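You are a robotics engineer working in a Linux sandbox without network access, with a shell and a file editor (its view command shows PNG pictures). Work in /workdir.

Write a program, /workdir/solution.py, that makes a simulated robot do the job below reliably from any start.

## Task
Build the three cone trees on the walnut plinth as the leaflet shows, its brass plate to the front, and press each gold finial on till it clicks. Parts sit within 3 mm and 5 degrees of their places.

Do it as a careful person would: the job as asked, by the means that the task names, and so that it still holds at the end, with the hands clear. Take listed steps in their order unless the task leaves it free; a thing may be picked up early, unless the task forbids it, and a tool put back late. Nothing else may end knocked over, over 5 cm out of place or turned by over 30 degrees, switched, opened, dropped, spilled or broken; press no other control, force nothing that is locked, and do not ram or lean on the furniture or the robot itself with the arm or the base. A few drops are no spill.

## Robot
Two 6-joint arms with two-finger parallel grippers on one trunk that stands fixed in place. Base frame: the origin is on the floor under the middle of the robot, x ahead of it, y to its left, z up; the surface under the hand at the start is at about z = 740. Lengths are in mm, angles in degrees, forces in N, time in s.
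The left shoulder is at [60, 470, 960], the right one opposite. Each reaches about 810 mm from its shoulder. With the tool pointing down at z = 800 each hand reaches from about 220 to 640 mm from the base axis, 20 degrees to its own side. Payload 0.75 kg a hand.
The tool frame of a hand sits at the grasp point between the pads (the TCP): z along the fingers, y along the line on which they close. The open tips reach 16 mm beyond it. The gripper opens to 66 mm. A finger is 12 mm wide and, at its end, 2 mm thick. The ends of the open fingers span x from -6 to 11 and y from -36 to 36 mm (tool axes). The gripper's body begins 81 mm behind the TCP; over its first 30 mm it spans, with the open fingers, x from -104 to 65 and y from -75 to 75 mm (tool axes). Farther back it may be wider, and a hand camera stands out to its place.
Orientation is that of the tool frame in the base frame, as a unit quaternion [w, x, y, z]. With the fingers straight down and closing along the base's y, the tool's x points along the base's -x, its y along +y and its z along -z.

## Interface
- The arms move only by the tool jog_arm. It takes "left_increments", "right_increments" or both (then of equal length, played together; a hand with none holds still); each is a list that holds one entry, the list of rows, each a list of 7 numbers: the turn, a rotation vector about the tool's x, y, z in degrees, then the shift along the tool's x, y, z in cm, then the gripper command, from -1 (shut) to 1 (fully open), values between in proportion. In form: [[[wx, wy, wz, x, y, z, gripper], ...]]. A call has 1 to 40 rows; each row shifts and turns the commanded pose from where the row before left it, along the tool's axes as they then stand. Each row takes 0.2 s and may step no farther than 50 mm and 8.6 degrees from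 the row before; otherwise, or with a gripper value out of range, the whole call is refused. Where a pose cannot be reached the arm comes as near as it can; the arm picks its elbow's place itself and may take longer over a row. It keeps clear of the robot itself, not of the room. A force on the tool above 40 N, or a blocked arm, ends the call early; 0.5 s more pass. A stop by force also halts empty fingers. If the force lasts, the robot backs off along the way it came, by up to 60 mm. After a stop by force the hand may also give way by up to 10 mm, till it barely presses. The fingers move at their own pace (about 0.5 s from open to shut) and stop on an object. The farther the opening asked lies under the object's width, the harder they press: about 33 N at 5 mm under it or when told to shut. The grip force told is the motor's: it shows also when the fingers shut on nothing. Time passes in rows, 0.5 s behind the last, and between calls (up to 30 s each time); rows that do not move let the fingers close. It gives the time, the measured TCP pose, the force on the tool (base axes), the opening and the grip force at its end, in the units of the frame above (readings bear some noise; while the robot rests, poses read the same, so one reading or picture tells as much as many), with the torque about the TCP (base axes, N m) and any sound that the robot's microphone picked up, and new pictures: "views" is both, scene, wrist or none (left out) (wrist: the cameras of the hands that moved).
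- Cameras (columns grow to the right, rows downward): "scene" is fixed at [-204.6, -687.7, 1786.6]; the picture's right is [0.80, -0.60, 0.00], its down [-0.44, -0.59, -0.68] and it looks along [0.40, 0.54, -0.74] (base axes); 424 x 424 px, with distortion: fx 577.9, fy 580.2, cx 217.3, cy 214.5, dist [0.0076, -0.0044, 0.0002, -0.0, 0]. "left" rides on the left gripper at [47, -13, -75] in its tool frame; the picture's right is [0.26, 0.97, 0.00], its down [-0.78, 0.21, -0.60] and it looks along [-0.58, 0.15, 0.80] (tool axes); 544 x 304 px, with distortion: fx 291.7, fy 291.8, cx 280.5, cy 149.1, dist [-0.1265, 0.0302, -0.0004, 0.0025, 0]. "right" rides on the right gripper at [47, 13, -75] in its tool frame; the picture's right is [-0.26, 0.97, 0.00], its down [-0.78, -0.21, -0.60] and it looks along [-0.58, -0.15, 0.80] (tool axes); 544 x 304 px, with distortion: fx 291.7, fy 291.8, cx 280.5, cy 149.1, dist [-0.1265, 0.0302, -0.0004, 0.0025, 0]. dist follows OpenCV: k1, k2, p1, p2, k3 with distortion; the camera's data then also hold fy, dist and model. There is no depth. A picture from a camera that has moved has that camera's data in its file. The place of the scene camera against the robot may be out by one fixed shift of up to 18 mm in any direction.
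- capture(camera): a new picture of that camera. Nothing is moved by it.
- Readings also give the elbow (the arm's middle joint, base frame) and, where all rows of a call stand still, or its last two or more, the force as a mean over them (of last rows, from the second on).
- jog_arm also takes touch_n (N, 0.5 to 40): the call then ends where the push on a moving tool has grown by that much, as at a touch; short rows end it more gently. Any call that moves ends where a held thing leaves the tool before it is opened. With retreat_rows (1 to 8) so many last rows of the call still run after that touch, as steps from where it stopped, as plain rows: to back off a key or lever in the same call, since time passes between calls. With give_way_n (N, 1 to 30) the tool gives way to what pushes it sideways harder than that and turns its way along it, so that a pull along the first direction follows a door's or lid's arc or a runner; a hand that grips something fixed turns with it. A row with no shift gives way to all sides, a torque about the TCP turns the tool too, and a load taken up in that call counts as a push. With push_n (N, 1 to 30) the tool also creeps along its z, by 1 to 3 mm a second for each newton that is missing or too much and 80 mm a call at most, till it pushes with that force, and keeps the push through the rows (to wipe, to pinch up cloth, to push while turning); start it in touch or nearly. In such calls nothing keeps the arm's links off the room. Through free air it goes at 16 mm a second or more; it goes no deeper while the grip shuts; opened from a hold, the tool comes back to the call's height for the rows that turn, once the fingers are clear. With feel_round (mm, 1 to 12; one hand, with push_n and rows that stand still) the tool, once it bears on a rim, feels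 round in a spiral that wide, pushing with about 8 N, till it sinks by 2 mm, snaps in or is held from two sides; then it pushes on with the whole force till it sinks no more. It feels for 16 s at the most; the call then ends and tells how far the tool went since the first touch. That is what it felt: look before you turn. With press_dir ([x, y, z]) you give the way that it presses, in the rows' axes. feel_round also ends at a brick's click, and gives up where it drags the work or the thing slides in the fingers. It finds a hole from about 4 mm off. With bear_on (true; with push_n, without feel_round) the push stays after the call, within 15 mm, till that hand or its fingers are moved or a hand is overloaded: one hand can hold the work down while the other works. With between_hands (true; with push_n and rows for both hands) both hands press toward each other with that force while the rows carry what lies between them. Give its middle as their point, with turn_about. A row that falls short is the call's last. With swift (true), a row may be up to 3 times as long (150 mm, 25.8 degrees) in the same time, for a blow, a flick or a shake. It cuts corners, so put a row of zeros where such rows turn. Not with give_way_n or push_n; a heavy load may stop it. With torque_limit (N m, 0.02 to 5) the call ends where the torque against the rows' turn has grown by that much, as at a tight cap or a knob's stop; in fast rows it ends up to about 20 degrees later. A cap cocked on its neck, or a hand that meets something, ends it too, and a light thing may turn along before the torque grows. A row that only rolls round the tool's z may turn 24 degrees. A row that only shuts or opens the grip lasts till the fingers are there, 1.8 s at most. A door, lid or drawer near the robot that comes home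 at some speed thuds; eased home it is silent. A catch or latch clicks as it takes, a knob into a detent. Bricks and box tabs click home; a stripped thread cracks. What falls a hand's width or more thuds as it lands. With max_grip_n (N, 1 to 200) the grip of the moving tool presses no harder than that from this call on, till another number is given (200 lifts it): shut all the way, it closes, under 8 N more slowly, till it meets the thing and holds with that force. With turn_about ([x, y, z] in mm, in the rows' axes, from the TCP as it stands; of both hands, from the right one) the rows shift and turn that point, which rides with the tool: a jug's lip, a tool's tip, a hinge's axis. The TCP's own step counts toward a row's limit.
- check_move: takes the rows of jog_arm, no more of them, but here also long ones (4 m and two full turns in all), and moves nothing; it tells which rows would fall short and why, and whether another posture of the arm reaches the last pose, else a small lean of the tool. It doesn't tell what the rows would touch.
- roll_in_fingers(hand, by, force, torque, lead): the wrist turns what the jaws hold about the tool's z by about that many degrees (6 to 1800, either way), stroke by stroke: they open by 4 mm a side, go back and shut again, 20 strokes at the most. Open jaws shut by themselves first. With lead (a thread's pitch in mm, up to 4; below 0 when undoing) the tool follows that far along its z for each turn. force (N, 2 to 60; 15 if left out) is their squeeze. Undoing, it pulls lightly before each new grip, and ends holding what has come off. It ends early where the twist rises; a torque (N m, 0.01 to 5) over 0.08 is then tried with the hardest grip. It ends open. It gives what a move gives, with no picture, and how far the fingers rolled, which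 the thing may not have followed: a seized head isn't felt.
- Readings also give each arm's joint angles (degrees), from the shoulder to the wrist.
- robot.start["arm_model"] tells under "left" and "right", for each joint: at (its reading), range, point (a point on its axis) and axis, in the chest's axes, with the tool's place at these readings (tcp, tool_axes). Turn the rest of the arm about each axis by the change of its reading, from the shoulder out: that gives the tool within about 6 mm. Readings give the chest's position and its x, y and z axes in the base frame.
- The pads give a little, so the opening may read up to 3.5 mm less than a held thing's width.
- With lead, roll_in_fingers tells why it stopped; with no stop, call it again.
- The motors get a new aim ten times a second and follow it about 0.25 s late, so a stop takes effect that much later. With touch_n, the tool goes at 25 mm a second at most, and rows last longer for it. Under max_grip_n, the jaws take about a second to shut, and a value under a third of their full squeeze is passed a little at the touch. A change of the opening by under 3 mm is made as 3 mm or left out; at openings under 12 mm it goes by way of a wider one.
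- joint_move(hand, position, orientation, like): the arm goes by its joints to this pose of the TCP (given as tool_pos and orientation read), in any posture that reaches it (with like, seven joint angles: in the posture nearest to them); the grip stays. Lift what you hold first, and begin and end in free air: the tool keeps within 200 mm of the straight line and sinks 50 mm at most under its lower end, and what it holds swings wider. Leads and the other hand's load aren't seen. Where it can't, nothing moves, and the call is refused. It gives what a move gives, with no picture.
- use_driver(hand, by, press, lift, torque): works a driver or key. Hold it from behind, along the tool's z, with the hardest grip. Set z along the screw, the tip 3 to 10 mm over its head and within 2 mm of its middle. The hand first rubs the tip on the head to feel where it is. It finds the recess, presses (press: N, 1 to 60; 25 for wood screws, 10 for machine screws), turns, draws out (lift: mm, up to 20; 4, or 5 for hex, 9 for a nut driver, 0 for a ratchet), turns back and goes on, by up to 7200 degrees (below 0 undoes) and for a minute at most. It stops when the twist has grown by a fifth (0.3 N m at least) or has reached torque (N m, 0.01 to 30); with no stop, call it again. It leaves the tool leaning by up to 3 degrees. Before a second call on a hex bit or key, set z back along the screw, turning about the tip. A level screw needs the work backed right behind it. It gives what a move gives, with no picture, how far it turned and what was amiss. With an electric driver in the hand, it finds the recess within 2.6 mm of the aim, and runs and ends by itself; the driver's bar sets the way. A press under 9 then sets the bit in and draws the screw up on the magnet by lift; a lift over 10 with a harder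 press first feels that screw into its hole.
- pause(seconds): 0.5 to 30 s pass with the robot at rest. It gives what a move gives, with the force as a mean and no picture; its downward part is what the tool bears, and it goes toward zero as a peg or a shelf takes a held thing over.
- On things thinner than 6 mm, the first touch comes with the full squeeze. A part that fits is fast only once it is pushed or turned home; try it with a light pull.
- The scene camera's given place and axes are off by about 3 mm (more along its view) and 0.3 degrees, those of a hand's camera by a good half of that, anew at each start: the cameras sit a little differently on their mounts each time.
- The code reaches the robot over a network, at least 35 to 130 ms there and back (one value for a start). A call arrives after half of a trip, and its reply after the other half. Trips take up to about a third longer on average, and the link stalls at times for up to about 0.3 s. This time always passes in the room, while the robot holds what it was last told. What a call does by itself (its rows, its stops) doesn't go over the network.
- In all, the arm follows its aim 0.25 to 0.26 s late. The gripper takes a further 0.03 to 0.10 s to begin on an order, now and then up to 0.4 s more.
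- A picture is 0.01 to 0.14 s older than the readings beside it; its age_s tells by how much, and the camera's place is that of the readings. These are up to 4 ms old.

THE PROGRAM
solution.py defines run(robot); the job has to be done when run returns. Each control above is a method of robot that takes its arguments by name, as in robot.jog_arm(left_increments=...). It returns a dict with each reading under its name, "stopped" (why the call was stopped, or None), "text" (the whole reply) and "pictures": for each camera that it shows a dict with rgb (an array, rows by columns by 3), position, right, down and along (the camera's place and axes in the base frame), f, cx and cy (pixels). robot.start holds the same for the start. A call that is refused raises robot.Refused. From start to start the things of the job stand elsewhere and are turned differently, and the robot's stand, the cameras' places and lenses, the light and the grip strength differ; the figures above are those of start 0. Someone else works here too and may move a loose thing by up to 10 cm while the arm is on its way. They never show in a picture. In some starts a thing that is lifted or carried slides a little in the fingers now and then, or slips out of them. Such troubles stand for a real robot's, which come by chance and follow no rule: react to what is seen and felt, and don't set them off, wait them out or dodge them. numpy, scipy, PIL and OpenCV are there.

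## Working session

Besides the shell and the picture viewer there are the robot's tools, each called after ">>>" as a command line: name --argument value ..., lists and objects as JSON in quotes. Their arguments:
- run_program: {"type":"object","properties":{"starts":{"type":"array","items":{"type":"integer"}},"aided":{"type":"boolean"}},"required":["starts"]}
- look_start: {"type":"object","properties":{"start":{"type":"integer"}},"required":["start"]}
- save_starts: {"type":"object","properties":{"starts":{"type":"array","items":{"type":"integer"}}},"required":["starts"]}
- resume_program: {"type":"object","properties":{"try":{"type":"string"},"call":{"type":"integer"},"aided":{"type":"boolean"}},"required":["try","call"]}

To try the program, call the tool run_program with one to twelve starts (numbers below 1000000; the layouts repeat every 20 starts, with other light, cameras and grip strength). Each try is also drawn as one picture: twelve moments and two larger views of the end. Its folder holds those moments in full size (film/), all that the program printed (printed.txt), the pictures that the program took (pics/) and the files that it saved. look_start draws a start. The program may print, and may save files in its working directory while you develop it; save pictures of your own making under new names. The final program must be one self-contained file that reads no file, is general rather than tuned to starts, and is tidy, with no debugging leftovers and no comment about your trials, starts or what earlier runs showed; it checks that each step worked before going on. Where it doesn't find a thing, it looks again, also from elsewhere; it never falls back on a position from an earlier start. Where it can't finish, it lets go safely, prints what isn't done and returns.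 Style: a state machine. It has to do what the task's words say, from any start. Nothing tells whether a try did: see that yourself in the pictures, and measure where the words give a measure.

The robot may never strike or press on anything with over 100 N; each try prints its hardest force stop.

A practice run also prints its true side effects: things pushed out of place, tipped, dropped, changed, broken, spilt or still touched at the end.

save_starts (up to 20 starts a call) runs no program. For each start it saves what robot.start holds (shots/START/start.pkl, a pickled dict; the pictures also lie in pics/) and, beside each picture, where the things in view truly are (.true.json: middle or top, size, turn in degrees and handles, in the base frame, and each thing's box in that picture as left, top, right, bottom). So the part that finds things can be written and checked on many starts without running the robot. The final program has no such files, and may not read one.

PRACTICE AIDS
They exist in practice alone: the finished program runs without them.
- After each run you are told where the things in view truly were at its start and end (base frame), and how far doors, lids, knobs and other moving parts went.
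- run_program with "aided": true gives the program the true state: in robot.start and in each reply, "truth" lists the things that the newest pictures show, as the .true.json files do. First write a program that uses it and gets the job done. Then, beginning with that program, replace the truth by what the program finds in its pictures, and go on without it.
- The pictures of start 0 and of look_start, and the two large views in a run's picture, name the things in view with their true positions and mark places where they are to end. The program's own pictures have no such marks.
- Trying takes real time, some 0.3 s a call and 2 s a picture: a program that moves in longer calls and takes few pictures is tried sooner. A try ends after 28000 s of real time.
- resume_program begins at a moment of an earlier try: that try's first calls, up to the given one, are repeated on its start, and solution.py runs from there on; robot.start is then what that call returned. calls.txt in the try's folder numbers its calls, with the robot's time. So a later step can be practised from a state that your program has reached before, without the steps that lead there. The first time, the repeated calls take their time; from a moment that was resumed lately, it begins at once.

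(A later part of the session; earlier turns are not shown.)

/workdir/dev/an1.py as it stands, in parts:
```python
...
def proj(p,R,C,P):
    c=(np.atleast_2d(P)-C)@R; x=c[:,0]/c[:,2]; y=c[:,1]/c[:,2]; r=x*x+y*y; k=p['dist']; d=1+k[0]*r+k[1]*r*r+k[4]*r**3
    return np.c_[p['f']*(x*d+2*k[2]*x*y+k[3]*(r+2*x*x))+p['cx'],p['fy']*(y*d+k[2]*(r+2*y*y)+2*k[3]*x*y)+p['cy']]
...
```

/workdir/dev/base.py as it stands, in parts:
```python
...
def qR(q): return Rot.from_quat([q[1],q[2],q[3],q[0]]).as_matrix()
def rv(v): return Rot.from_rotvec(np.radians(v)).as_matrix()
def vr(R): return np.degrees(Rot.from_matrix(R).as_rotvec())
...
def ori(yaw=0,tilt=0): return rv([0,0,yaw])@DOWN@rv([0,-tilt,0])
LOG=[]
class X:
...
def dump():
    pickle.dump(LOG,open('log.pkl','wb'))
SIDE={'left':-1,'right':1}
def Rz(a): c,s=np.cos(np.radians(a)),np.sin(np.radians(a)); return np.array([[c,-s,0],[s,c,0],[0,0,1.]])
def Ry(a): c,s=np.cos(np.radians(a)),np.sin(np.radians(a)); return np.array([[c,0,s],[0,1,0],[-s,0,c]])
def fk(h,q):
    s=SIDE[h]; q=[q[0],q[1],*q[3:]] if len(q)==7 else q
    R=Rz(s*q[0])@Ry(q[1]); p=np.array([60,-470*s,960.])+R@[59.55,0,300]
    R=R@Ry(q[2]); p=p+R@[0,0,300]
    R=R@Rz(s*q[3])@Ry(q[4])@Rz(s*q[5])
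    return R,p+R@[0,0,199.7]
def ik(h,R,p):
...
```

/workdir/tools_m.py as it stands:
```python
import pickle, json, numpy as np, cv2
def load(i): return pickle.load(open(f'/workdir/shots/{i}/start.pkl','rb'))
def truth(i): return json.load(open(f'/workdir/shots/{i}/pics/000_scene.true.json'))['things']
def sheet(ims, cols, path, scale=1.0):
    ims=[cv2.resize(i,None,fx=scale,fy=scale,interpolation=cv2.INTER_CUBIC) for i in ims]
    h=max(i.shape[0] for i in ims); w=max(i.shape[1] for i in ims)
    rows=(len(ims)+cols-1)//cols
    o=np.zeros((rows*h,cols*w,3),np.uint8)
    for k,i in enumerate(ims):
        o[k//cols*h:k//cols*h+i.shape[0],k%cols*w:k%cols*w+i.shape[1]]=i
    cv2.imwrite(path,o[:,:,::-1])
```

```bash
cd /workdir/dev; cat > an3.py <<'E'
from an1 import *
def chain(h,q):
    s=SIDE[h]; ax=[];pt=[]
    S=np.array([60,-470*s,960.]); ax.append(np.array([0,0,s*1.])); pt.append(S)
    R=Rz(s*q[0]); ax.append(R[:,1]); pt.append(S)
    R=R@Ry(q[1]); E=S+R@[59.55,0,300]; ax.append(R[:,1]); pt.append(E)
    R=R@Ry(q[2]); W=E+R@[0,0,300]; ax.append(s*R[:,2]); pt.append(W)
    R=R@Rz(s*q[3]); ax.append(R[:,1]); pt.append(W)
    R=R@Ry(q[4]); ax.append(s*R[:,2]); pt.append(W); R=R@Rz(s*q[5])
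    T=W+R@[0,0,199.7]
    ax=np.array(ax);pt=np.array(pt)
    masses=[(2,.8,S+.7*(E-S)),(3,.32,E+.35*(W-E)),(4,.41,E+.85*(W-E)),(5,.12,W+R@[0,0,45]),(6,.65,W+R@[-25,0,105])]
    tau=np.array([sum(m*9.81*np.dot(ax[j],np.cross((c-pt[j])/1000,[0,0,-1])) for k,m,c in masses if k>j) for j in range(6)])
    return ax,pt,tau,R,T
def fit(obs,h,use,verbose=False):
    obs=[b for b in obs if b['h']==h]
    for b in obs:
        q=np.delete(b['q'],2); b['q6']=q; b['ch']=chain(h,q); b['dir']=np.sign(q-np.delete(b['prev'],2))
        qc=ik(h,b['cmd'][1],b['cmd'][2]); b['lag']=qc-q
    blocks={'off':[3]*6,'cam':[.2]*3+[2]*3,'grav':[1]*6,'dir':[.3]*6,'base':[1]*3+[5]*3,'tool':[2]*3+[5]*3,'sgn':[.5]*6,'lag':[.5]*6,'gain':[1]*6,'sin':[1]*12,'len':[3]*3,'f':[.01,3,3]}
    sig=np.concatenate([blocks[u] for u in use]); idx={};n=0
    for u in use: idx[u]=slice(n,n+len(blocks[u])); n+=len(blocks[u])
    def f(v):
        g=lambda u: v[idx[u]] if u in idx else np.zeros(len(blocks[u])); o=[]
        for b in obs:
            ax,pt,tau,R0,T0=b['ch']; qr=np.radians(b['q6'])
            dq=g('off')+g('grav')*tau+g('dir')*b['dir']+g('sgn')*np.tanh(tau/.05)+g('lag')*b['lag']+g('gain')*qr+g('sin')[:6]*np.sin(qr)+g('sin')[6:]*np.cos(qr)
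            R,T=fk(h,b['q6']+dq); T=T+(b['pt']-T0)
            T=T+g('len')[0]*(pt[2]-pt[1])/306+g('len')[1]*(pt[3]-pt[2])/300
            T=T+R@g('tool')[3:]; R=R@rv(g('tool')[:3])
            B=rv(g('base')[:3]); R=B@R; T=pt[0]+B@(T-pt[0])+g('base')[3:]
            Rc=R@R0.T@b['R']@rv(g('cam')[:3]); C=T+R@(R0.T@(b['C']-b['pt'])+g('cam')[3:])
            P=np.array([x[0] for x in b['o']]); U=np.array([x[1] for x in b['o']])
            p=dict(b['p']); p['f']*=1+g('f')[0]; p['fy']*=1+g('f')[0]; p['cx']+=g('f')[1]; p['cy']+=g('f')[2]
            o.append((proj(p,Rc,C,P)-U).ravel())
        return np.r_[np.concatenate(o)/.4,v/sig]
    s=least_squares(f,np.zeros(n),loss='soft_l1',max_nfev=30); r=s.fun[:-n]*.4
    print(h[0],'+'.join(use),'n',len(r),'mad %.2f p90 %.2f cost %.0f'%(1.48*np.median(abs(r)),np.percentile(abs(r),90),s.cost))
    if verbose: print('   ',*[f'{u}{s.x[idx[u]]}' for u in use])
if __name__=='__main__':
  for st in (0,6):
    obs=pickle.load(open(f'/workdir/tmp/obs{st}.pkl','rb'))
    for h in ('left','right'):
        fit(obs,h,['off','cam'],True)
        for e in (['grav'],['dir'],['base'],['tool'],['lag'],['gain'],['grav','sgn'],['grav','dir']): fit(obs,h,['off','cam']+e,e[0]=='grav')
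E
time python3 an3.py
```

```text
l off+cam n 160 mad 0.48 p90 0.93 cost 101
    off[ 0.65  0.27 -0.16 -2.78  0.42  0.74] cam[ 0.09  0.2   0.09 -0.66  0.9  -2.23]
l off+cam+grav n 160 mad 0.30 p90 0.72 cost 58
    off[ 0.64  0.93 -1.5  -2.76  0.51  0.7 ] cam[ 0.06  0.18  0.08 -0.19  1.28 -2.83] grav[ 0.   -0.06  0.31 -0.44 -0.25 -0.26]
l off+cam+dir n 160 mad 0.38 p90 0.83 cost 78
l off+cam+base n 160 mad 0.19 p90 0.31 cost 24
l off+cam+tool n 160 mad 0.50 p90 0.93 cost 99
l off+cam+lag n 160 mad 0.45 p90 0.76 cost 78
l off+cam+gain n 160 mad 0.30 p90 0.46 cost 38
l off+cam+grav+sgn n 160 mad 0.29 p90 0.73 cost 57
    off[ 0.64  0.9  -1.39 -2.76  0.51  0.7 ] cam[ 0.05  0.19  0.09 -0.18  1.19 -2.76] grav[-0.   -0.06  0.29 -0.37 -0.09 -0.03] sgn[-0.    0.02 -0.04 -0.01 -0.02 -0.02]
l off+cam+grav+dir n 160 mad 0.27 p90 0.60 cost 51
    off[ 0.69  0.92 -1.86 -2.78  0.54  0.76] cam[ 0.05  0.17  0.08 -0.21  1.24 -2.71] grav[-0.   -0.06  0.41 -0.37 -0.34 -0.41] dir[-0.02  0.02  0.02  0.02 -0.   -0.04]
r off+cam n 188 mad 0.41 p90 0.67 cost 74
    off[ 0.27  0.22  0.06 -1.16 -0.21  0.9 ] cam[ 0.08 -0.14 -0.09  1.01  0.75 -0.18]
r off+cam+grav n 188 mad 0.35 p90 0.66 cost 67
    off[ 0.28  0.08 -0.84 -1.2  -0.42  0.9 ] cam[ 0.14 -0.14 -0.08  0.97  0.73 -1.03] grav[-0.    0.02  0.31 -0.38 -0.49  0.43]
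r off+cam+dir n 188 mad 0.40 p90 0.65 cost 67
r off+cam+base n 188 mad 0.18 p90 0.32 cost 21
r off+cam+tool n 188 mad 0.41 p90 0.67 cost 74
r off+cam+lag n 188 mad 0.35 p90 0.51 cost 52
r off+cam+gain n 188 mad 0.28 p90 0.53 cost 45
r off+cam+grav+sgn n 188 mad 0.37 p90 0.66 cost 66
    off[ 0.28  0.05 -0.9  -1.19 -0.4   0.89] cam[ 0.16 -0.13 -0.08  0.87  0.69 -0.86] grav[ 0.    0.02  0.33 -0.25 -0.62  0.04] sgn[ 0.    0.   -0.02 -0.02  0.02  0.07]
r off+cam+grav+dir n 188 mad 0.37 p90 0.62 cost 60
    off[ 0.3   0.1  -1.09 -1.2  -0.45  0.9 ] cam[ 0.11 -0.11 -0.07  1.17  0.59 -1.05] grav[-0.    0.02  0.38 -0.41 -0.54  0.21] dir[-0.02 -0.04 -0.01 -0.    0.01 -0.  ]
l off+cam n 174 mad 0.60 p90 0.91 cost 114
    off[ 1.88  0.22  0.16 -4.81 -1.45  0.96] cam[-0.06  0.06  0.03  0.09 -0.22 -3.55]
l off+cam+grav n 174 mad 0.50 p90 0.81 cost 102
    off[ 1.87 -0.08 -0.82 -4.77 -1.44  0.97] cam[-0.04  0.1   0.06 -0.54 -0.35 -2.76] grav[ 0.    0.02  0.3   0.39 -0.41 -1.17]
l off+cam+dir n 174 mad 0.58 p90 0.93 cost 111
l off+cam+base n 174 mad 0.17 p90 0.27 cost 17
l off+cam+tool n 174 mad 0.61 p90 0.91 cost 113
l off+cam+lag n 174 mad 0.59 p90 0.95 cost 108
l off+cam+gain n 174 mad 0.48 p90 0.81 cost 90
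l off+cam+grav+sgn n 174 mad 0.47 p90 0.86 cost 100
    off[ 1.87 -0.05 -0.56 -4.78 -1.5   0.99] cam[-0.04  0.12  0.08 -0.53 -0.51 -3.03] grav[-0.    0.02  0.24  0.32 -0.03 -0.07] sgn[ 0.   -0.   -0.02  0.01 -0.05 -0.11]
l off+cam+grav+dir n 174 mad 0.43 p90 0.90 cost 98
    off[ 1.89 -0.2  -1.15 -4.78 -1.39  1.  ] cam[-0.02  0.11  0.08 -0.82 -0.5  -2.3 ] grav[-0.    0.03  0.39  0.51 -0.48 -0.7 ] dir[-0.01  0.02  0.02 -0.01 -0.02 -0.04]
r off+cam n 230 mad 0.66 p90 1.76 cost 266
    off[-0.06 -1.16  1.22  2.01 -2.5  -3.63] cam[-0.22  0.15  0.1   2.27 -1.27 -1.58]
r off+cam+grav n 230 mad 0.43 p90 1.11 cost 176
    off[-0.09 -2.02  3.88  2.01 -2.34 -3.58] cam[-0.13  0.19  0.12  0.82 -1.22  0.16] grav[-0.    0.08 -0.72  1.26  0.96 -1.5 ]
r off+cam+dir n 230 mad 0.64 p90 1.48 cost 244
r off+cam+base n 230 mad 0.19 p90 0.33 cost 31
r off+cam+tool n 230 mad 0.68 p90 1.77 cost 264
r off+cam+lag n 230 mad 0.60 p90 1.47 cost 232
r off+cam+gain n 230 mad 0.48 p90 1.07 cost 149
r off+cam+grav+sgn n 230 mad 0.46 p90 1.12 cost 172
    off[-0.07 -1.95  3.76  2.   -2.34 -3.54] cam[-0.16  0.2   0.12  0.99 -1.14 -0.06] grav[-0.    0.09 -0.71  1.18  1.27 -0.07] sgn[ 0.   -0.05  0.07  0.02 -0.06 -0.15]
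r off+cam+grav+dir n 230 mad 0.45 p90 1.06 cost 168
    off[-0.1  -2.07  4.04  2.   -2.23 -3.56] cam[-0.12  0.18  0.12  0.72 -1.06  0.65] grav[-0.    0.09 -0.79  1.2   1.1  -0.6 ] dir[ 0.03  0.03  0.02 -0.01 -0.01  0.01]
real	0m35.246s
user	0m34.611s
sys	0m0.099s
```

```bash
cd /workdir/dev; cat > an4.py <<'E'
from an3 import *
for st in (0,6,13):
    obs=pickle.load(open(f'/workdir/tmp/obs{st}.pkl','rb'))
    for h in ('left','right'):
        fit(obs,h,['off','cam','base'],True)
        for e in (['grav'],['dir'],['tool'],['lag'],['f']): fit(obs,h,['off','cam','base']+e,e[0] in ('grav',))
E
time python3 an4.py | cut -c1-190
```

```text
l off+cam+base n 160 mad 0.19 p90 0.31 cost 24
    off[ 0.75 -0.15  0.44 -2.79  0.39  0.92] cam[ 0.04  0.07  0.02  0.28  1.61 -2.23] base[ 0.11  0.03 -0.08  3.25 -2.52  0.63]
l off+cam+base+grav n 160 mad 0.15 p90 0.28 cost 21
    off[ 0.72  0.2   0.14 -2.79  0.37  0.89] cam[ 0.02  0.09  0.04 -0.07  1.46 -0.47] base[-0.02 -0.02 -0.08  2.52 -1.95  2.61] grav[ 0.   -0.01  0.04  0.2   0.32  0.1 ]
l off+cam+base+dir n 160 mad 0.19 p90 0.30 cost 23
l off+cam+base+tool n 160 mad 0.19 p90 0.31 cost 23
l off+cam+base+lag n 160 mad 0.18 p90 0.30 cost 23
l off+cam+base+f n 160 mad 0.19 p90 0.31 cost 23
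r off+cam+base n 188 mad 0.18 p90 0.32 cost 21
    off[ 0.31  0.42  0.35 -1.11 -0.37  0.88] cam[ 0.03  0.04  0.04  1.77 -0.44  0.42] base[-0.   -0.47 -0.02  0.28  1.24  1.  ]
r off+cam+base+grav n 188 mad 0.18 p90 0.31 cost 21
    off[ 0.32  0.41  0.33 -1.11 -0.36  0.9 ] cam[ 0.04  0.04  0.04  1.67 -0.4   0.67] base[ 0.03 -0.48 -0.01  0.4   1.18  1.17] grav[0.   0.   0.01 0.08 0.02 0.13]
r off+cam+base+dir n 188 mad 0.17 p90 0.30 cost 20
r off+cam+base+tool n 188 mad 0.18 p90 0.32 cost 20
r off+cam+base+lag n 188 mad 0.18 p90 0.29 cost 20
r off+cam+base+f n 188 mad 0.17 p90 0.31 cost 20
l off+cam+base n 174 mad 0.17 p90 0.27 cost 17
    off[ 1.21  0.27 -0.34 -4.88 -1.07  0.59] cam[-0.16 -0.03 -0.04  0.79  1.45 -2.59] base[ 0.26 -0.34 -0.19 -5.38 -4.06 -2.4 ]
l off+cam+base+grav n 174 mad 0.14 p90 0.26 cost 14
    off[ 1.22  0.2  -0.86 -4.86 -1.1   0.6 ] cam[-0.14 -0.01 -0.02  0.27  1.28 -0.98] base[ 0.18 -0.35 -0.2  -5.27 -3.81 -1.01] grav[-0.    0.01  0.16  0.3   0.08  0.28]
l off+cam+base+dir n 174 mad 0.14 p90 0.28 cost 16
l off+cam+base+tool n 174 mad 0.17 p90 0.27 cost 16
l off+cam+base+lag n 174 mad 0.14 p90 0.28 cost 16
l off+cam+base+f n 174 mad 0.15 p90 0.26 cost 16
r off+cam+base n 230 mad 0.19 p90 0.33 cost 31
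    off[-0.6   0.14 -0.48  1.78 -1.97 -3.9 ] cam[-0.08  0.04  0.01  1.08 -0.08 -3.21] base[ 0.21  0.01  0.02 -8.6  -1.29 -0.81]
r off+cam+base+grav n 230 mad 0.19 p90 0.33 cost 28
    off[-0.54  0.21 -0.57  1.78 -2.   -3.85] cam[-0.05  0.01 -0.01  0.39  0.08 -1.2 ] base[ 0.37 -0.08 -0.   -8.39 -1.88  0.91] grav[0.   0.01 0.04 0.46 0.34 0.45]
r off+cam+base+dir n 230 mad 0.19 p90 0.36 cost 30
r off+cam+base+tool n 230 mad 0.18 p90 0.34 cost 30
r off+cam+base+lag n 230 mad 0.20 p90 0.34 cost 30
r off+cam+base+f n 230 mad 0.19 p90 0.35 cost 30
l off+cam+base n 200 mad 0.18 p90 0.31 cost 20
    off[ 0.4  -0.02 -0.15 -1.58  0.7   1.94] cam[ 0.03 -0.01 -0.02 -0.43  0.67 -1.38] base[-0.05  0.21 -0.13  1.76 -0.51  0.05]
l off+cam+base+grav n 200 mad 0.17 p90 0.34 cost 19
    off[ 0.41  0.08 -0.17 -1.56  0.7   1.95] cam[ 0.02 -0.01 -0.02 -0.6   0.66 -0.43] base[-0.1   0.17 -0.12  1.81 -0.31  0.97] grav[ 0.   -0.    0.    0.22  0.12  0.37]
l off+cam+base+dir n 200 mad 0.17 p90 0.30 cost 19
l off+cam+base+tool n 200 mad 0.18 p90 0.31 cost 19
l off+cam+base+lag n 200 mad 0.18 p90 0.31 cost 20
l off+cam+base+f n 200 mad 0.16 p90 0.28 cost 17
r off+cam+base n 194 mad 0.17 p90 0.30 cost 19
    off[-0.11 -0.16 -0.38  0.39  1.82  1.18] cam[ 0.12 -0.    0.   -1.62 -0.29  0.18] base[ 0.02  0.42 -0.05  4.21 -0.11 -0.12]
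r off+cam+base+grav n 194 mad 0.16 p90 0.31 cost 19
    off[-0.11 -0.05 -0.58  0.39  1.8   1.19] cam[ 0.12 -0.01 -0.   -1.8  -0.22  0.77] base[ 0.09  0.38 -0.05  4.16 -0.32  0.53] grav[-0.   -0.    0.05  0.12  0.07  0.06]
r off+cam+base+dir n 194 mad 0.19 p90 0.29 cost 18
r off+cam+base+tool n 194 mad 0.17 p90 0.31 cost 19
r off+cam+base+lag n 194 mad 0.15 p90 0.31 cost 18
r off+cam+base+f n 194 mad 0.15 p90 0.29 cost 17
real	0m45.513s
user	0m44.856s
sys	0m0.099s
```

```bash
cd /workdir
cat > dev/an5.py <<'E'
from an3 import *
for st in (0,6,13):
    L=pickle.load(open(f'/workdir/runs/004_start{st}/log.pkl','rb'))
    for h in ('left','right'):
        rows=[]
        for k,(tag,c,r) in enumerate(L):
            if tag!='v' or c[0]!=h or L[k-1][0]!='v' or L[k-1][1][0]!=h: continue
            A=L[k-1][1]; q=ik(h,qR(r[h+'_orientation']),np.array(r[h+'_tool_pos'])); qc=ik(h,c[1],c[2])
            if q is None: continue
            w=vr(A[1].T@c[1]); t=.93; qb=ik(h,A[1]@rv(w*t),A[2]+t*(c[2]-A[2]))
            rows.append((qc-q,qc-qb,chain(h,q)[2]))
        lag,vel,tau=map(np.array,zip(*rows)); s=''
        for j in range(6):
            m=abs(vel[:,j])>.4; X_=np.c_[np.ones(m.sum()),np.sign(vel[m,j]),tau[m,j]-tau[m,j].mean()]
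            sol=np.linalg.lstsq(X_,lag[m,j],rcond=None)[0]; s+=f' | {sol} {np.std(lag[m,j]-X_@sol):.2f}'
        print(st,h[0],s)
E
cd dev; python3 an5.py; cd ..
cat > dev/e3.py <<'E'
def look(h,target,dist,az,el,roll=0):
    # camera at distance from target; az: direction camera looks; el: degrees below the horizon
    d=np.array([np.cos(np.radians(az))*np.cos(np.radians(el)),np.sin(np.radians(az))*np.cos(np.radians(el)),-np.sin(np.radians(el))])
    s=SIDE[h]; a=np.array([-.58,-.15*s,.8]); a/=np.linalg.norm(a); r=np.array([-.26*s,.97,0]); r-=a*(r@a); r/=np.linalg.norm(r)
    Rc=np.c_[r,np.cross(a,r),a]
    rw=np.array([-np.sin(np.radians(az)),np.cos(np.radians(az)),0]); Rw=np.c_[rw,np.cross(d,rw),d]@rv([0,0,roll])
    R=Rw@Rc.T; return R,np.array(target)-dist*d-R@[47,13*s,-75]
def goq(x,h,R,p,views='none',tag='v',hold=1,g=None):
    q0=ik(h,*x.cmd[h]); q1=ik(h,R,p)
    if q1 is None: print('unreach',tag,p); return False
    return playq(x,h,q0,q1,views,tag,hold,g)
def playq(x,h,q0,q1,views='none',tag='v',hold=1,g=None,n=None):
    if g is not None: x.g[h]=g
    n=n or int(max(2,np.abs(q1-q0).max()/3.5+1)); rows=[]; Rc,pc=x.cmd[h]
    for t in np.arange(1,n+1)/n:
        R,p=fk(h,q0+t*(q1-q0)); rows.append([*map(float,vr(Rc.T@R)),*map(float,Rc.T@(p-pc)/10),x.g[h]]); Rc,pc=R,p
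    rows+=[[0,0,0,0,0,0,x.g[h]]]*hold
    for k in range(0,len(rows),40): x.last=x.r.jog_arm(**{h+'_increments':[rows[k:k+40]]},views=views if k+40>=len(rows) else 'none')
    x.cmd[h]=(Rc,pc); LOG.append((tag,(h,Rc,pc),dict(x.last)))
    if x.last['stopped'] or 'reach' in x.last['text']: print(tag,x.last['text'][-400:])
    return True
def run(robot):
    x=X(robot)
    try:
        for h in ('left','right'): goq(x,h,ori(),np.array([300,-SIDE[h]*400,1080]),tag='away')
        # friction probes in joint space
        h='right'; goq(x,h,ori(50,30),np.array([360,-120,1000.]),tag='f0'); qb=ik(h,*x.cmd[h]); q=qb.copy()
        for d in [.15]*10+[-.15]*16+[.15]*16+[-.5]*6+[.5]*6:
            q1=q+d*np.array([1,1,1,1.5,1.5,1.5]); playq(x,h,q,q1,tag='f',hold=0,n=1); q=q1
        goq(x,h,ori(50,0),np.array([340,-130,1060.]),tag='away')
        # gripper shape
        for yaw in (0,45,90):
            goq(x,'right',ori(yaw,0),np.array([340,-130,1030.]),tag='g0')
            goq(x,'left',*look('left',[340,-130,1100],300,-90,0),views='wrist',tag='g')
        goq(x,'right',ori(0,0),np.array([340,-130,1030.]),tag='g0',g=-.5)
        goq(x,'left',*look('left',[340,-130,1100],230,-90,0),views='wrist',tag='g')
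        goq(x,'left',ori(),np.array([300,400,1080.]),tag='away')
        x.g['right']=1
        h='right'
        for tg,dist,az,el in [([490,-80,905],110,40,20),([490,-80,905],100,40,50),([375,-100,775],110,40,60)]:
            goq(x,h,ori(40,0),np.array([350,-200,1000.]),tag='away')
            goq(x,h,*look(h,tg,dist,az,el),views='wrist')
        goq(x,h,ori(40,0),np.array([350,-200,1000.]),tag='away')
        goq(x,h,*look(h,[246,-101,775],115,70,55),views='wrist')
        goq(x,h,ori(40,0),np.array([350,-200,1000.]),tag='away')
        goq(x,h,*look(h,[347,-242,830],125,20,50),views='wrist')
        goq(x,h,ori(20,0),np.array([350,-380,950.]),tag='away')
        goq(x,h,*look(h,[355,-380,760],115,20,30),views='wrist')
        goq(x,h,ori(20,0),np.array([400,-380,850.]),tag='away')
        goq(x,h,*look(h,[436,-368,757],115,20,35),views='wrist')
        goq(x,h,ori(20,0),np.array([400,-420,850.]),tag='away')
        goq(x,h,*look(h,[436,-368,757],115,-50,35),views='wrist')
        goq(x,h,ori(),np.array([300,-400,1080.]),tag='away')
        h='left'
        for tg,dist,az,el in [([481,213,756],120,-30,30),([392,371,756],115,-10,60),([484,386,756],120,-10,30),([484,386,756],120,-10,80)]:
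            goq(x,h,ori(-20,0),np.array([400,330,900.]),tag='away')
            goq(x,h,*look(h,tg,dist,az,el),views='wrist')
        goq(x,h,ori(-20,0),np.array([400,330,1000.]),tag='away')
        goq(x,h,*look(h,[660,0,860],230,-25,25),views='wrist')
    finally: dump()
E
cat dev/base.py dev/e3.py > solution.py
```

```text
0 l  | [-0.04  0.06  0.  ] 0.18 | [-0.71  1.08 -0.34] 0.26 | [0.43 0.19 1.24] 0.50 | [ 0.21  0.22 -0.62] 0.23 | [-0.36  0.05 -1.33] 0.24 | [-0.23  0.21 -2.82] 0.26
0 r  | [0.11 0.09 0.  ] 0.21 | [-0.32  1.07 -0.19] 0.32 | [0.15 0.53 1.  ] 0.65 | [-0.34  0.15  0.51] 0.29 | [-0.01  0.28 -0.76] 0.35 | [ 0.04  0.2  -4.19] 0.28
6 l  | [-0.05  0.02  0.  ] 0.21 | [-0.31  1.04 -0.15] 0.41 | [0.3  0.32 0.13] 0.49 | [-0.03  0.13 -0.58] 0.25 | [-0.35  0.15 -0.2 ] 0.33 | [-0.02  0.2   2.84] 0.28
6 r  | [0.1  0.16 0.  ] 0.20 | [-0.3   1.02 -0.26] 0.27 | [ 0.02  0.33 -0.74] 0.46 | [-0.1   0.2   1.27] 0.29 | [0.03 0.29 0.01] 0.32 | [0.18 0.12 2.76] 0.23
13 l  | [0.25 0.01 0.  ] 0.19 | [-0.45  0.86 -0.18] 0.27 | [0.11 0.16 0.45] 0.60 | [-0.2   0.15  0.49] 0.28 | [-0.13  0.12 -1.12] 0.39 | [ 0.19  0.35 -4.21] 0.33
13 r  | [0.09 0.02 0.  ] 0.18 | [-0.12  0.96 -0.27] 0.20 | [-0.05  0.32  1.05] 0.42 | [-0.09  0.19  0.16] 0.26 | [-0.05  0.19 -0.35] 0.24 | [ 0.02  0.19 -0.34] 0.28
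```

>>> run_program --starts '[0]' --aided true

```text
start 0: the program ran to its end; ended at 168 s after 92 calls; force stops 0; side effects: tr rod1 is still touched; picture: runs/005_start0/film.png
truly, at the start (base frame, mm): medium rod middle [490.0, -80.0, 832.0], turned -90.0 degrees; wooden spool middle [259.0, 13.0, 763.0], turned -100.0 degrees; medium disc middle [240.0, 235.0, 756.0], turned -90.0 degrees; striped tree cone middle [347.0, -242.0, 796.0], turned -167.0 degrees; daisy collar middle [484.0, 386.0, 756.0], turned -136.0 degrees; wooden spool middle [538.0, 3.0, 763.0], turned 129.0 degrees; large disc middle [481.0, 213.0, 756.0], turned -5.0 degrees; paisley tree cone middle [474.0, -256.0, 806.0], turned -156.0 degrees; daisy collar middle [271.0, 354.0, 756.0], turned -15.0 degrees; short rod middle [490.0, -10.0, 822.0], turned -90.0 degrees; wooden spool middle [246.0, -101.0, 763.0], turned 162.0 degrees; small disc middle [392.0, 371.0, 756.0], turned 144.0 degrees; brocade tree cone middle [240.0, -265.0, 786.0], turned 50.0 degrees; daisy collar middle [288.0, 438.0, 756.0], turned -47.0 degrees; gold finial middle [436.0, -368.0, 757.0], turned 123.0 degrees; gold finial middle [355.0, -380.0, 761.0], turned -90.0 degrees
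truly, at the end (base frame, mm): medium rod middle [489.0, -94.0, 832.0], turned -90.0 degrees; wooden spool middle [259.0, 1.0, 763.0], turned -101.0 degrees; medium disc middle [241.0, 223.0, 756.0], turned -90.0 degrees; striped tree cone middle [345.0, -255.0, 796.0], turned -167.0 degrees; daisy collar middle [486.0, 373.0, 756.0], turned -136.0 degrees; long rod middle [494.0, 41.0, 842.0], turned -100.0 degrees; wooden spool middle [537.0, -11.0, 763.0], turned 129.0 degrees; large disc middle [482.0, 200.0, 756.0], turned -5.0 degrees; paisley tree cone middle [472.0, -269.0, 806.0], turned -156.0 degrees; daisy collar middle [273.0, 342.0, 756.0], turned -15.0 degrees; short rod middle [490.0, -23.0, 822.0], turned -90.0 degrees; wooden spool middle [245.0, -113.0, 763.0], turned 162.0 degrees; small disc middle [394.0, 358.0, 756.0], turned 143.0 degrees; brocade tree cone middle [238.0, -277.0, 786.0], turned 50.0 degrees; daisy collar middle [290.0, 426.0, 756.0], turned -47.0 degrees; gold finial middle [433.0, -381.0, 757.0], turned 123.0 degrees
unreach v [ 331.56 -389.45  767.74]
unreach v [455.02 391.98 766.24]
```

```bash
cd /workdir; cat > tmp/t.py <<'E'
import sys; sys.path.insert(0,'dev')
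from an3 import *
from tools_m import sheet
L=pickle.load(open('runs/005_start0/log.pkl','rb'))
for k,(tag,c,r) in enumerate(L):
    if r.get('pictures') and k>0: print(k,tag,[t['centre'] for t in r['truth'] if t['name'] in('large disc','striped tree cone')][:1],end='; ')
print()
q0=None
for tag,c,r in L:
    if tag in('f','f0'):
        q=ik('right',qR(r['right_orientation']),np.array(r['right_tool_pos'])); qc=ik('right',c[1],c[2])
        if q0 is None: q0=qc; n=0
        n+=1
        if n%2: print((qc-q0)[:1],q-q0,r['right_force'])
ims=[r['pictures'][c[0]]['rgb'] for tag,c,r in L[1:] if r.get('pictures')]
print(len(ims)); sheet(ims[:4],2,'tmp/a.png',1.6); sheet(ims[4:],3,'tmp/b.png',1.2)
E
python3 tmp/t.py
```

```text
60 g [[347.0, -242.0, 796.0]]; 62 g [[347.0, -242.0, 796.0]]; 64 g [[347.0, -242.0, 796.0]]; 66 g [[347.0, -242.0, 796.0]]; 69 v [[347.0, -242.0, 796.0]]; 71 v [[347.0, -242.0, 796.0]]; 73 v [[347.0, -242.0, 796.0]]; 75 v [[347.0, -242.0, 796.0]]; 77 v [[347.0, -242.0, 796.0]]; 80 v [[347.0, -242.0, 796.0]]; 82 v [[347.0, -242.0, 796.0]]; 85 v [[347.0, -242.0, 796.0]]; 87 v [[347.0, -242.0, 796.0]]; 90 v [[347.0, -242.0, 796.0]]; 92 v [[345.0, -255.0, 796.0]]; 
[0.] [-0.01 -1.05  0.97  0.13  0.17  0.51] [-4.0, -6.8, -1.5]
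[0.3] [ 0.31 -0.78  1.04  0.36  0.04  0.8 ] [-2.4, -4.1, -0.9]
[0.6] [ 0.58 -0.47  1.    0.89  0.78  1.05] [-1.9, -2.3, 1.5]
[0.9] [ 0.86 -0.06  0.94  1.33  1.09  1.45] [0.1, -0.8, 3.0]
[1.2] [1.07 0.43 1.17 1.99 1.73 1.58] [-1.4, -1.4, 1.4]
[1.5] [1.31 0.6  1.45 2.59 2.4  1.91] [-0.8, -1.4, 1.9]
[1.2] [1.38 0.67 1.31 1.88 2.34 2.05] [-1.6, -2.4, -0.5]
[0.9] [1.19 0.66 1.22 1.49 1.77 1.74] [-3.3, -4.2, -1.6]
[0.6] [0.73 0.71 0.63 1.15 1.78 1.27] [-3.7, -3.1, -2.6]
[0.3] [0.46 0.62 0.68 1.04 0.98 0.31] [-2.2, -2.2, -4.4]
[0.] [0.16 0.68 0.46 0.33 0.34 0.08] [1.2, 1.7, -2.6]
[-0.3] [ 0.01  0.64  0.02 -0.41 -0.01 -0.19] [-0.7, -0.6, -4.6]
[-0.6] [-0.46  0.4  -0.17 -0.53 -0.69 -0.7 ] [2.8, 3.4, -3.5]
[-0.9] [-0.63  0.21 -0.33 -1.27 -1.22 -0.89] [0.3, 1.2, -3.6]
[-0.6] [-0.67  0.26 -0.42 -1.11 -0.85 -0.85] [0.6, 0.0, -4.2]
[-0.3] [-0.54  0.3  -0.48  0.   -0.22 -0.81] [1.4, 1.0, -1.0]
[0.] [-0.31  0.24 -0.26  0.44 -0.11 -0.54] [3.3, 4.4, 1.8]
[0.3] [-0.15  0.25  0.25  1.    0.26 -0.16] [3.3, 3.4, 2.1]
[0.6] [0.41 0.27 0.58 0.98 0.74 0.88] [3.7, 3.3, 1.5]
[0.9] [0.72 0.26 0.82 1.41 1.32 1.07] [-0.7, -0.9, 1.8]
[1.2] [0.92 0.27 0.86 2.05 2.03 1.03] [0.3, -0.7, 2.0]
[1.5] [1.4  0.48 1.71 2.16 2.25 2.32] [-1.3, -2.9, 0.3]
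[0.5] [0.57 0.55 1.   1.23 1.27 0.52] [-3.1, -3.5, -3.8]
[-0.5] [-0.31  0.52  0.57 -0.53 -0.82 -0.61] [1.4, 1.0, -5.3]
[-1.5] [-1.43 -0.45 -0.74 -1.62 -1.91 -2.5 ] [1.8, 2.2, -2.9]
[-0.5] [-0.41 -0.6  -0.59 -0.96 -0.75 -0.25] [4.4, 2.6, 1.2]
[0.5] [ 0.28 -0.4   0.36  0.85  0.68  0.73] [-0.8, -1.5, 1.6]
[1.5] [1.27 0.6  0.99 2.41 2.55 1.93] [0.7, 1.0, 2.5]
15
```

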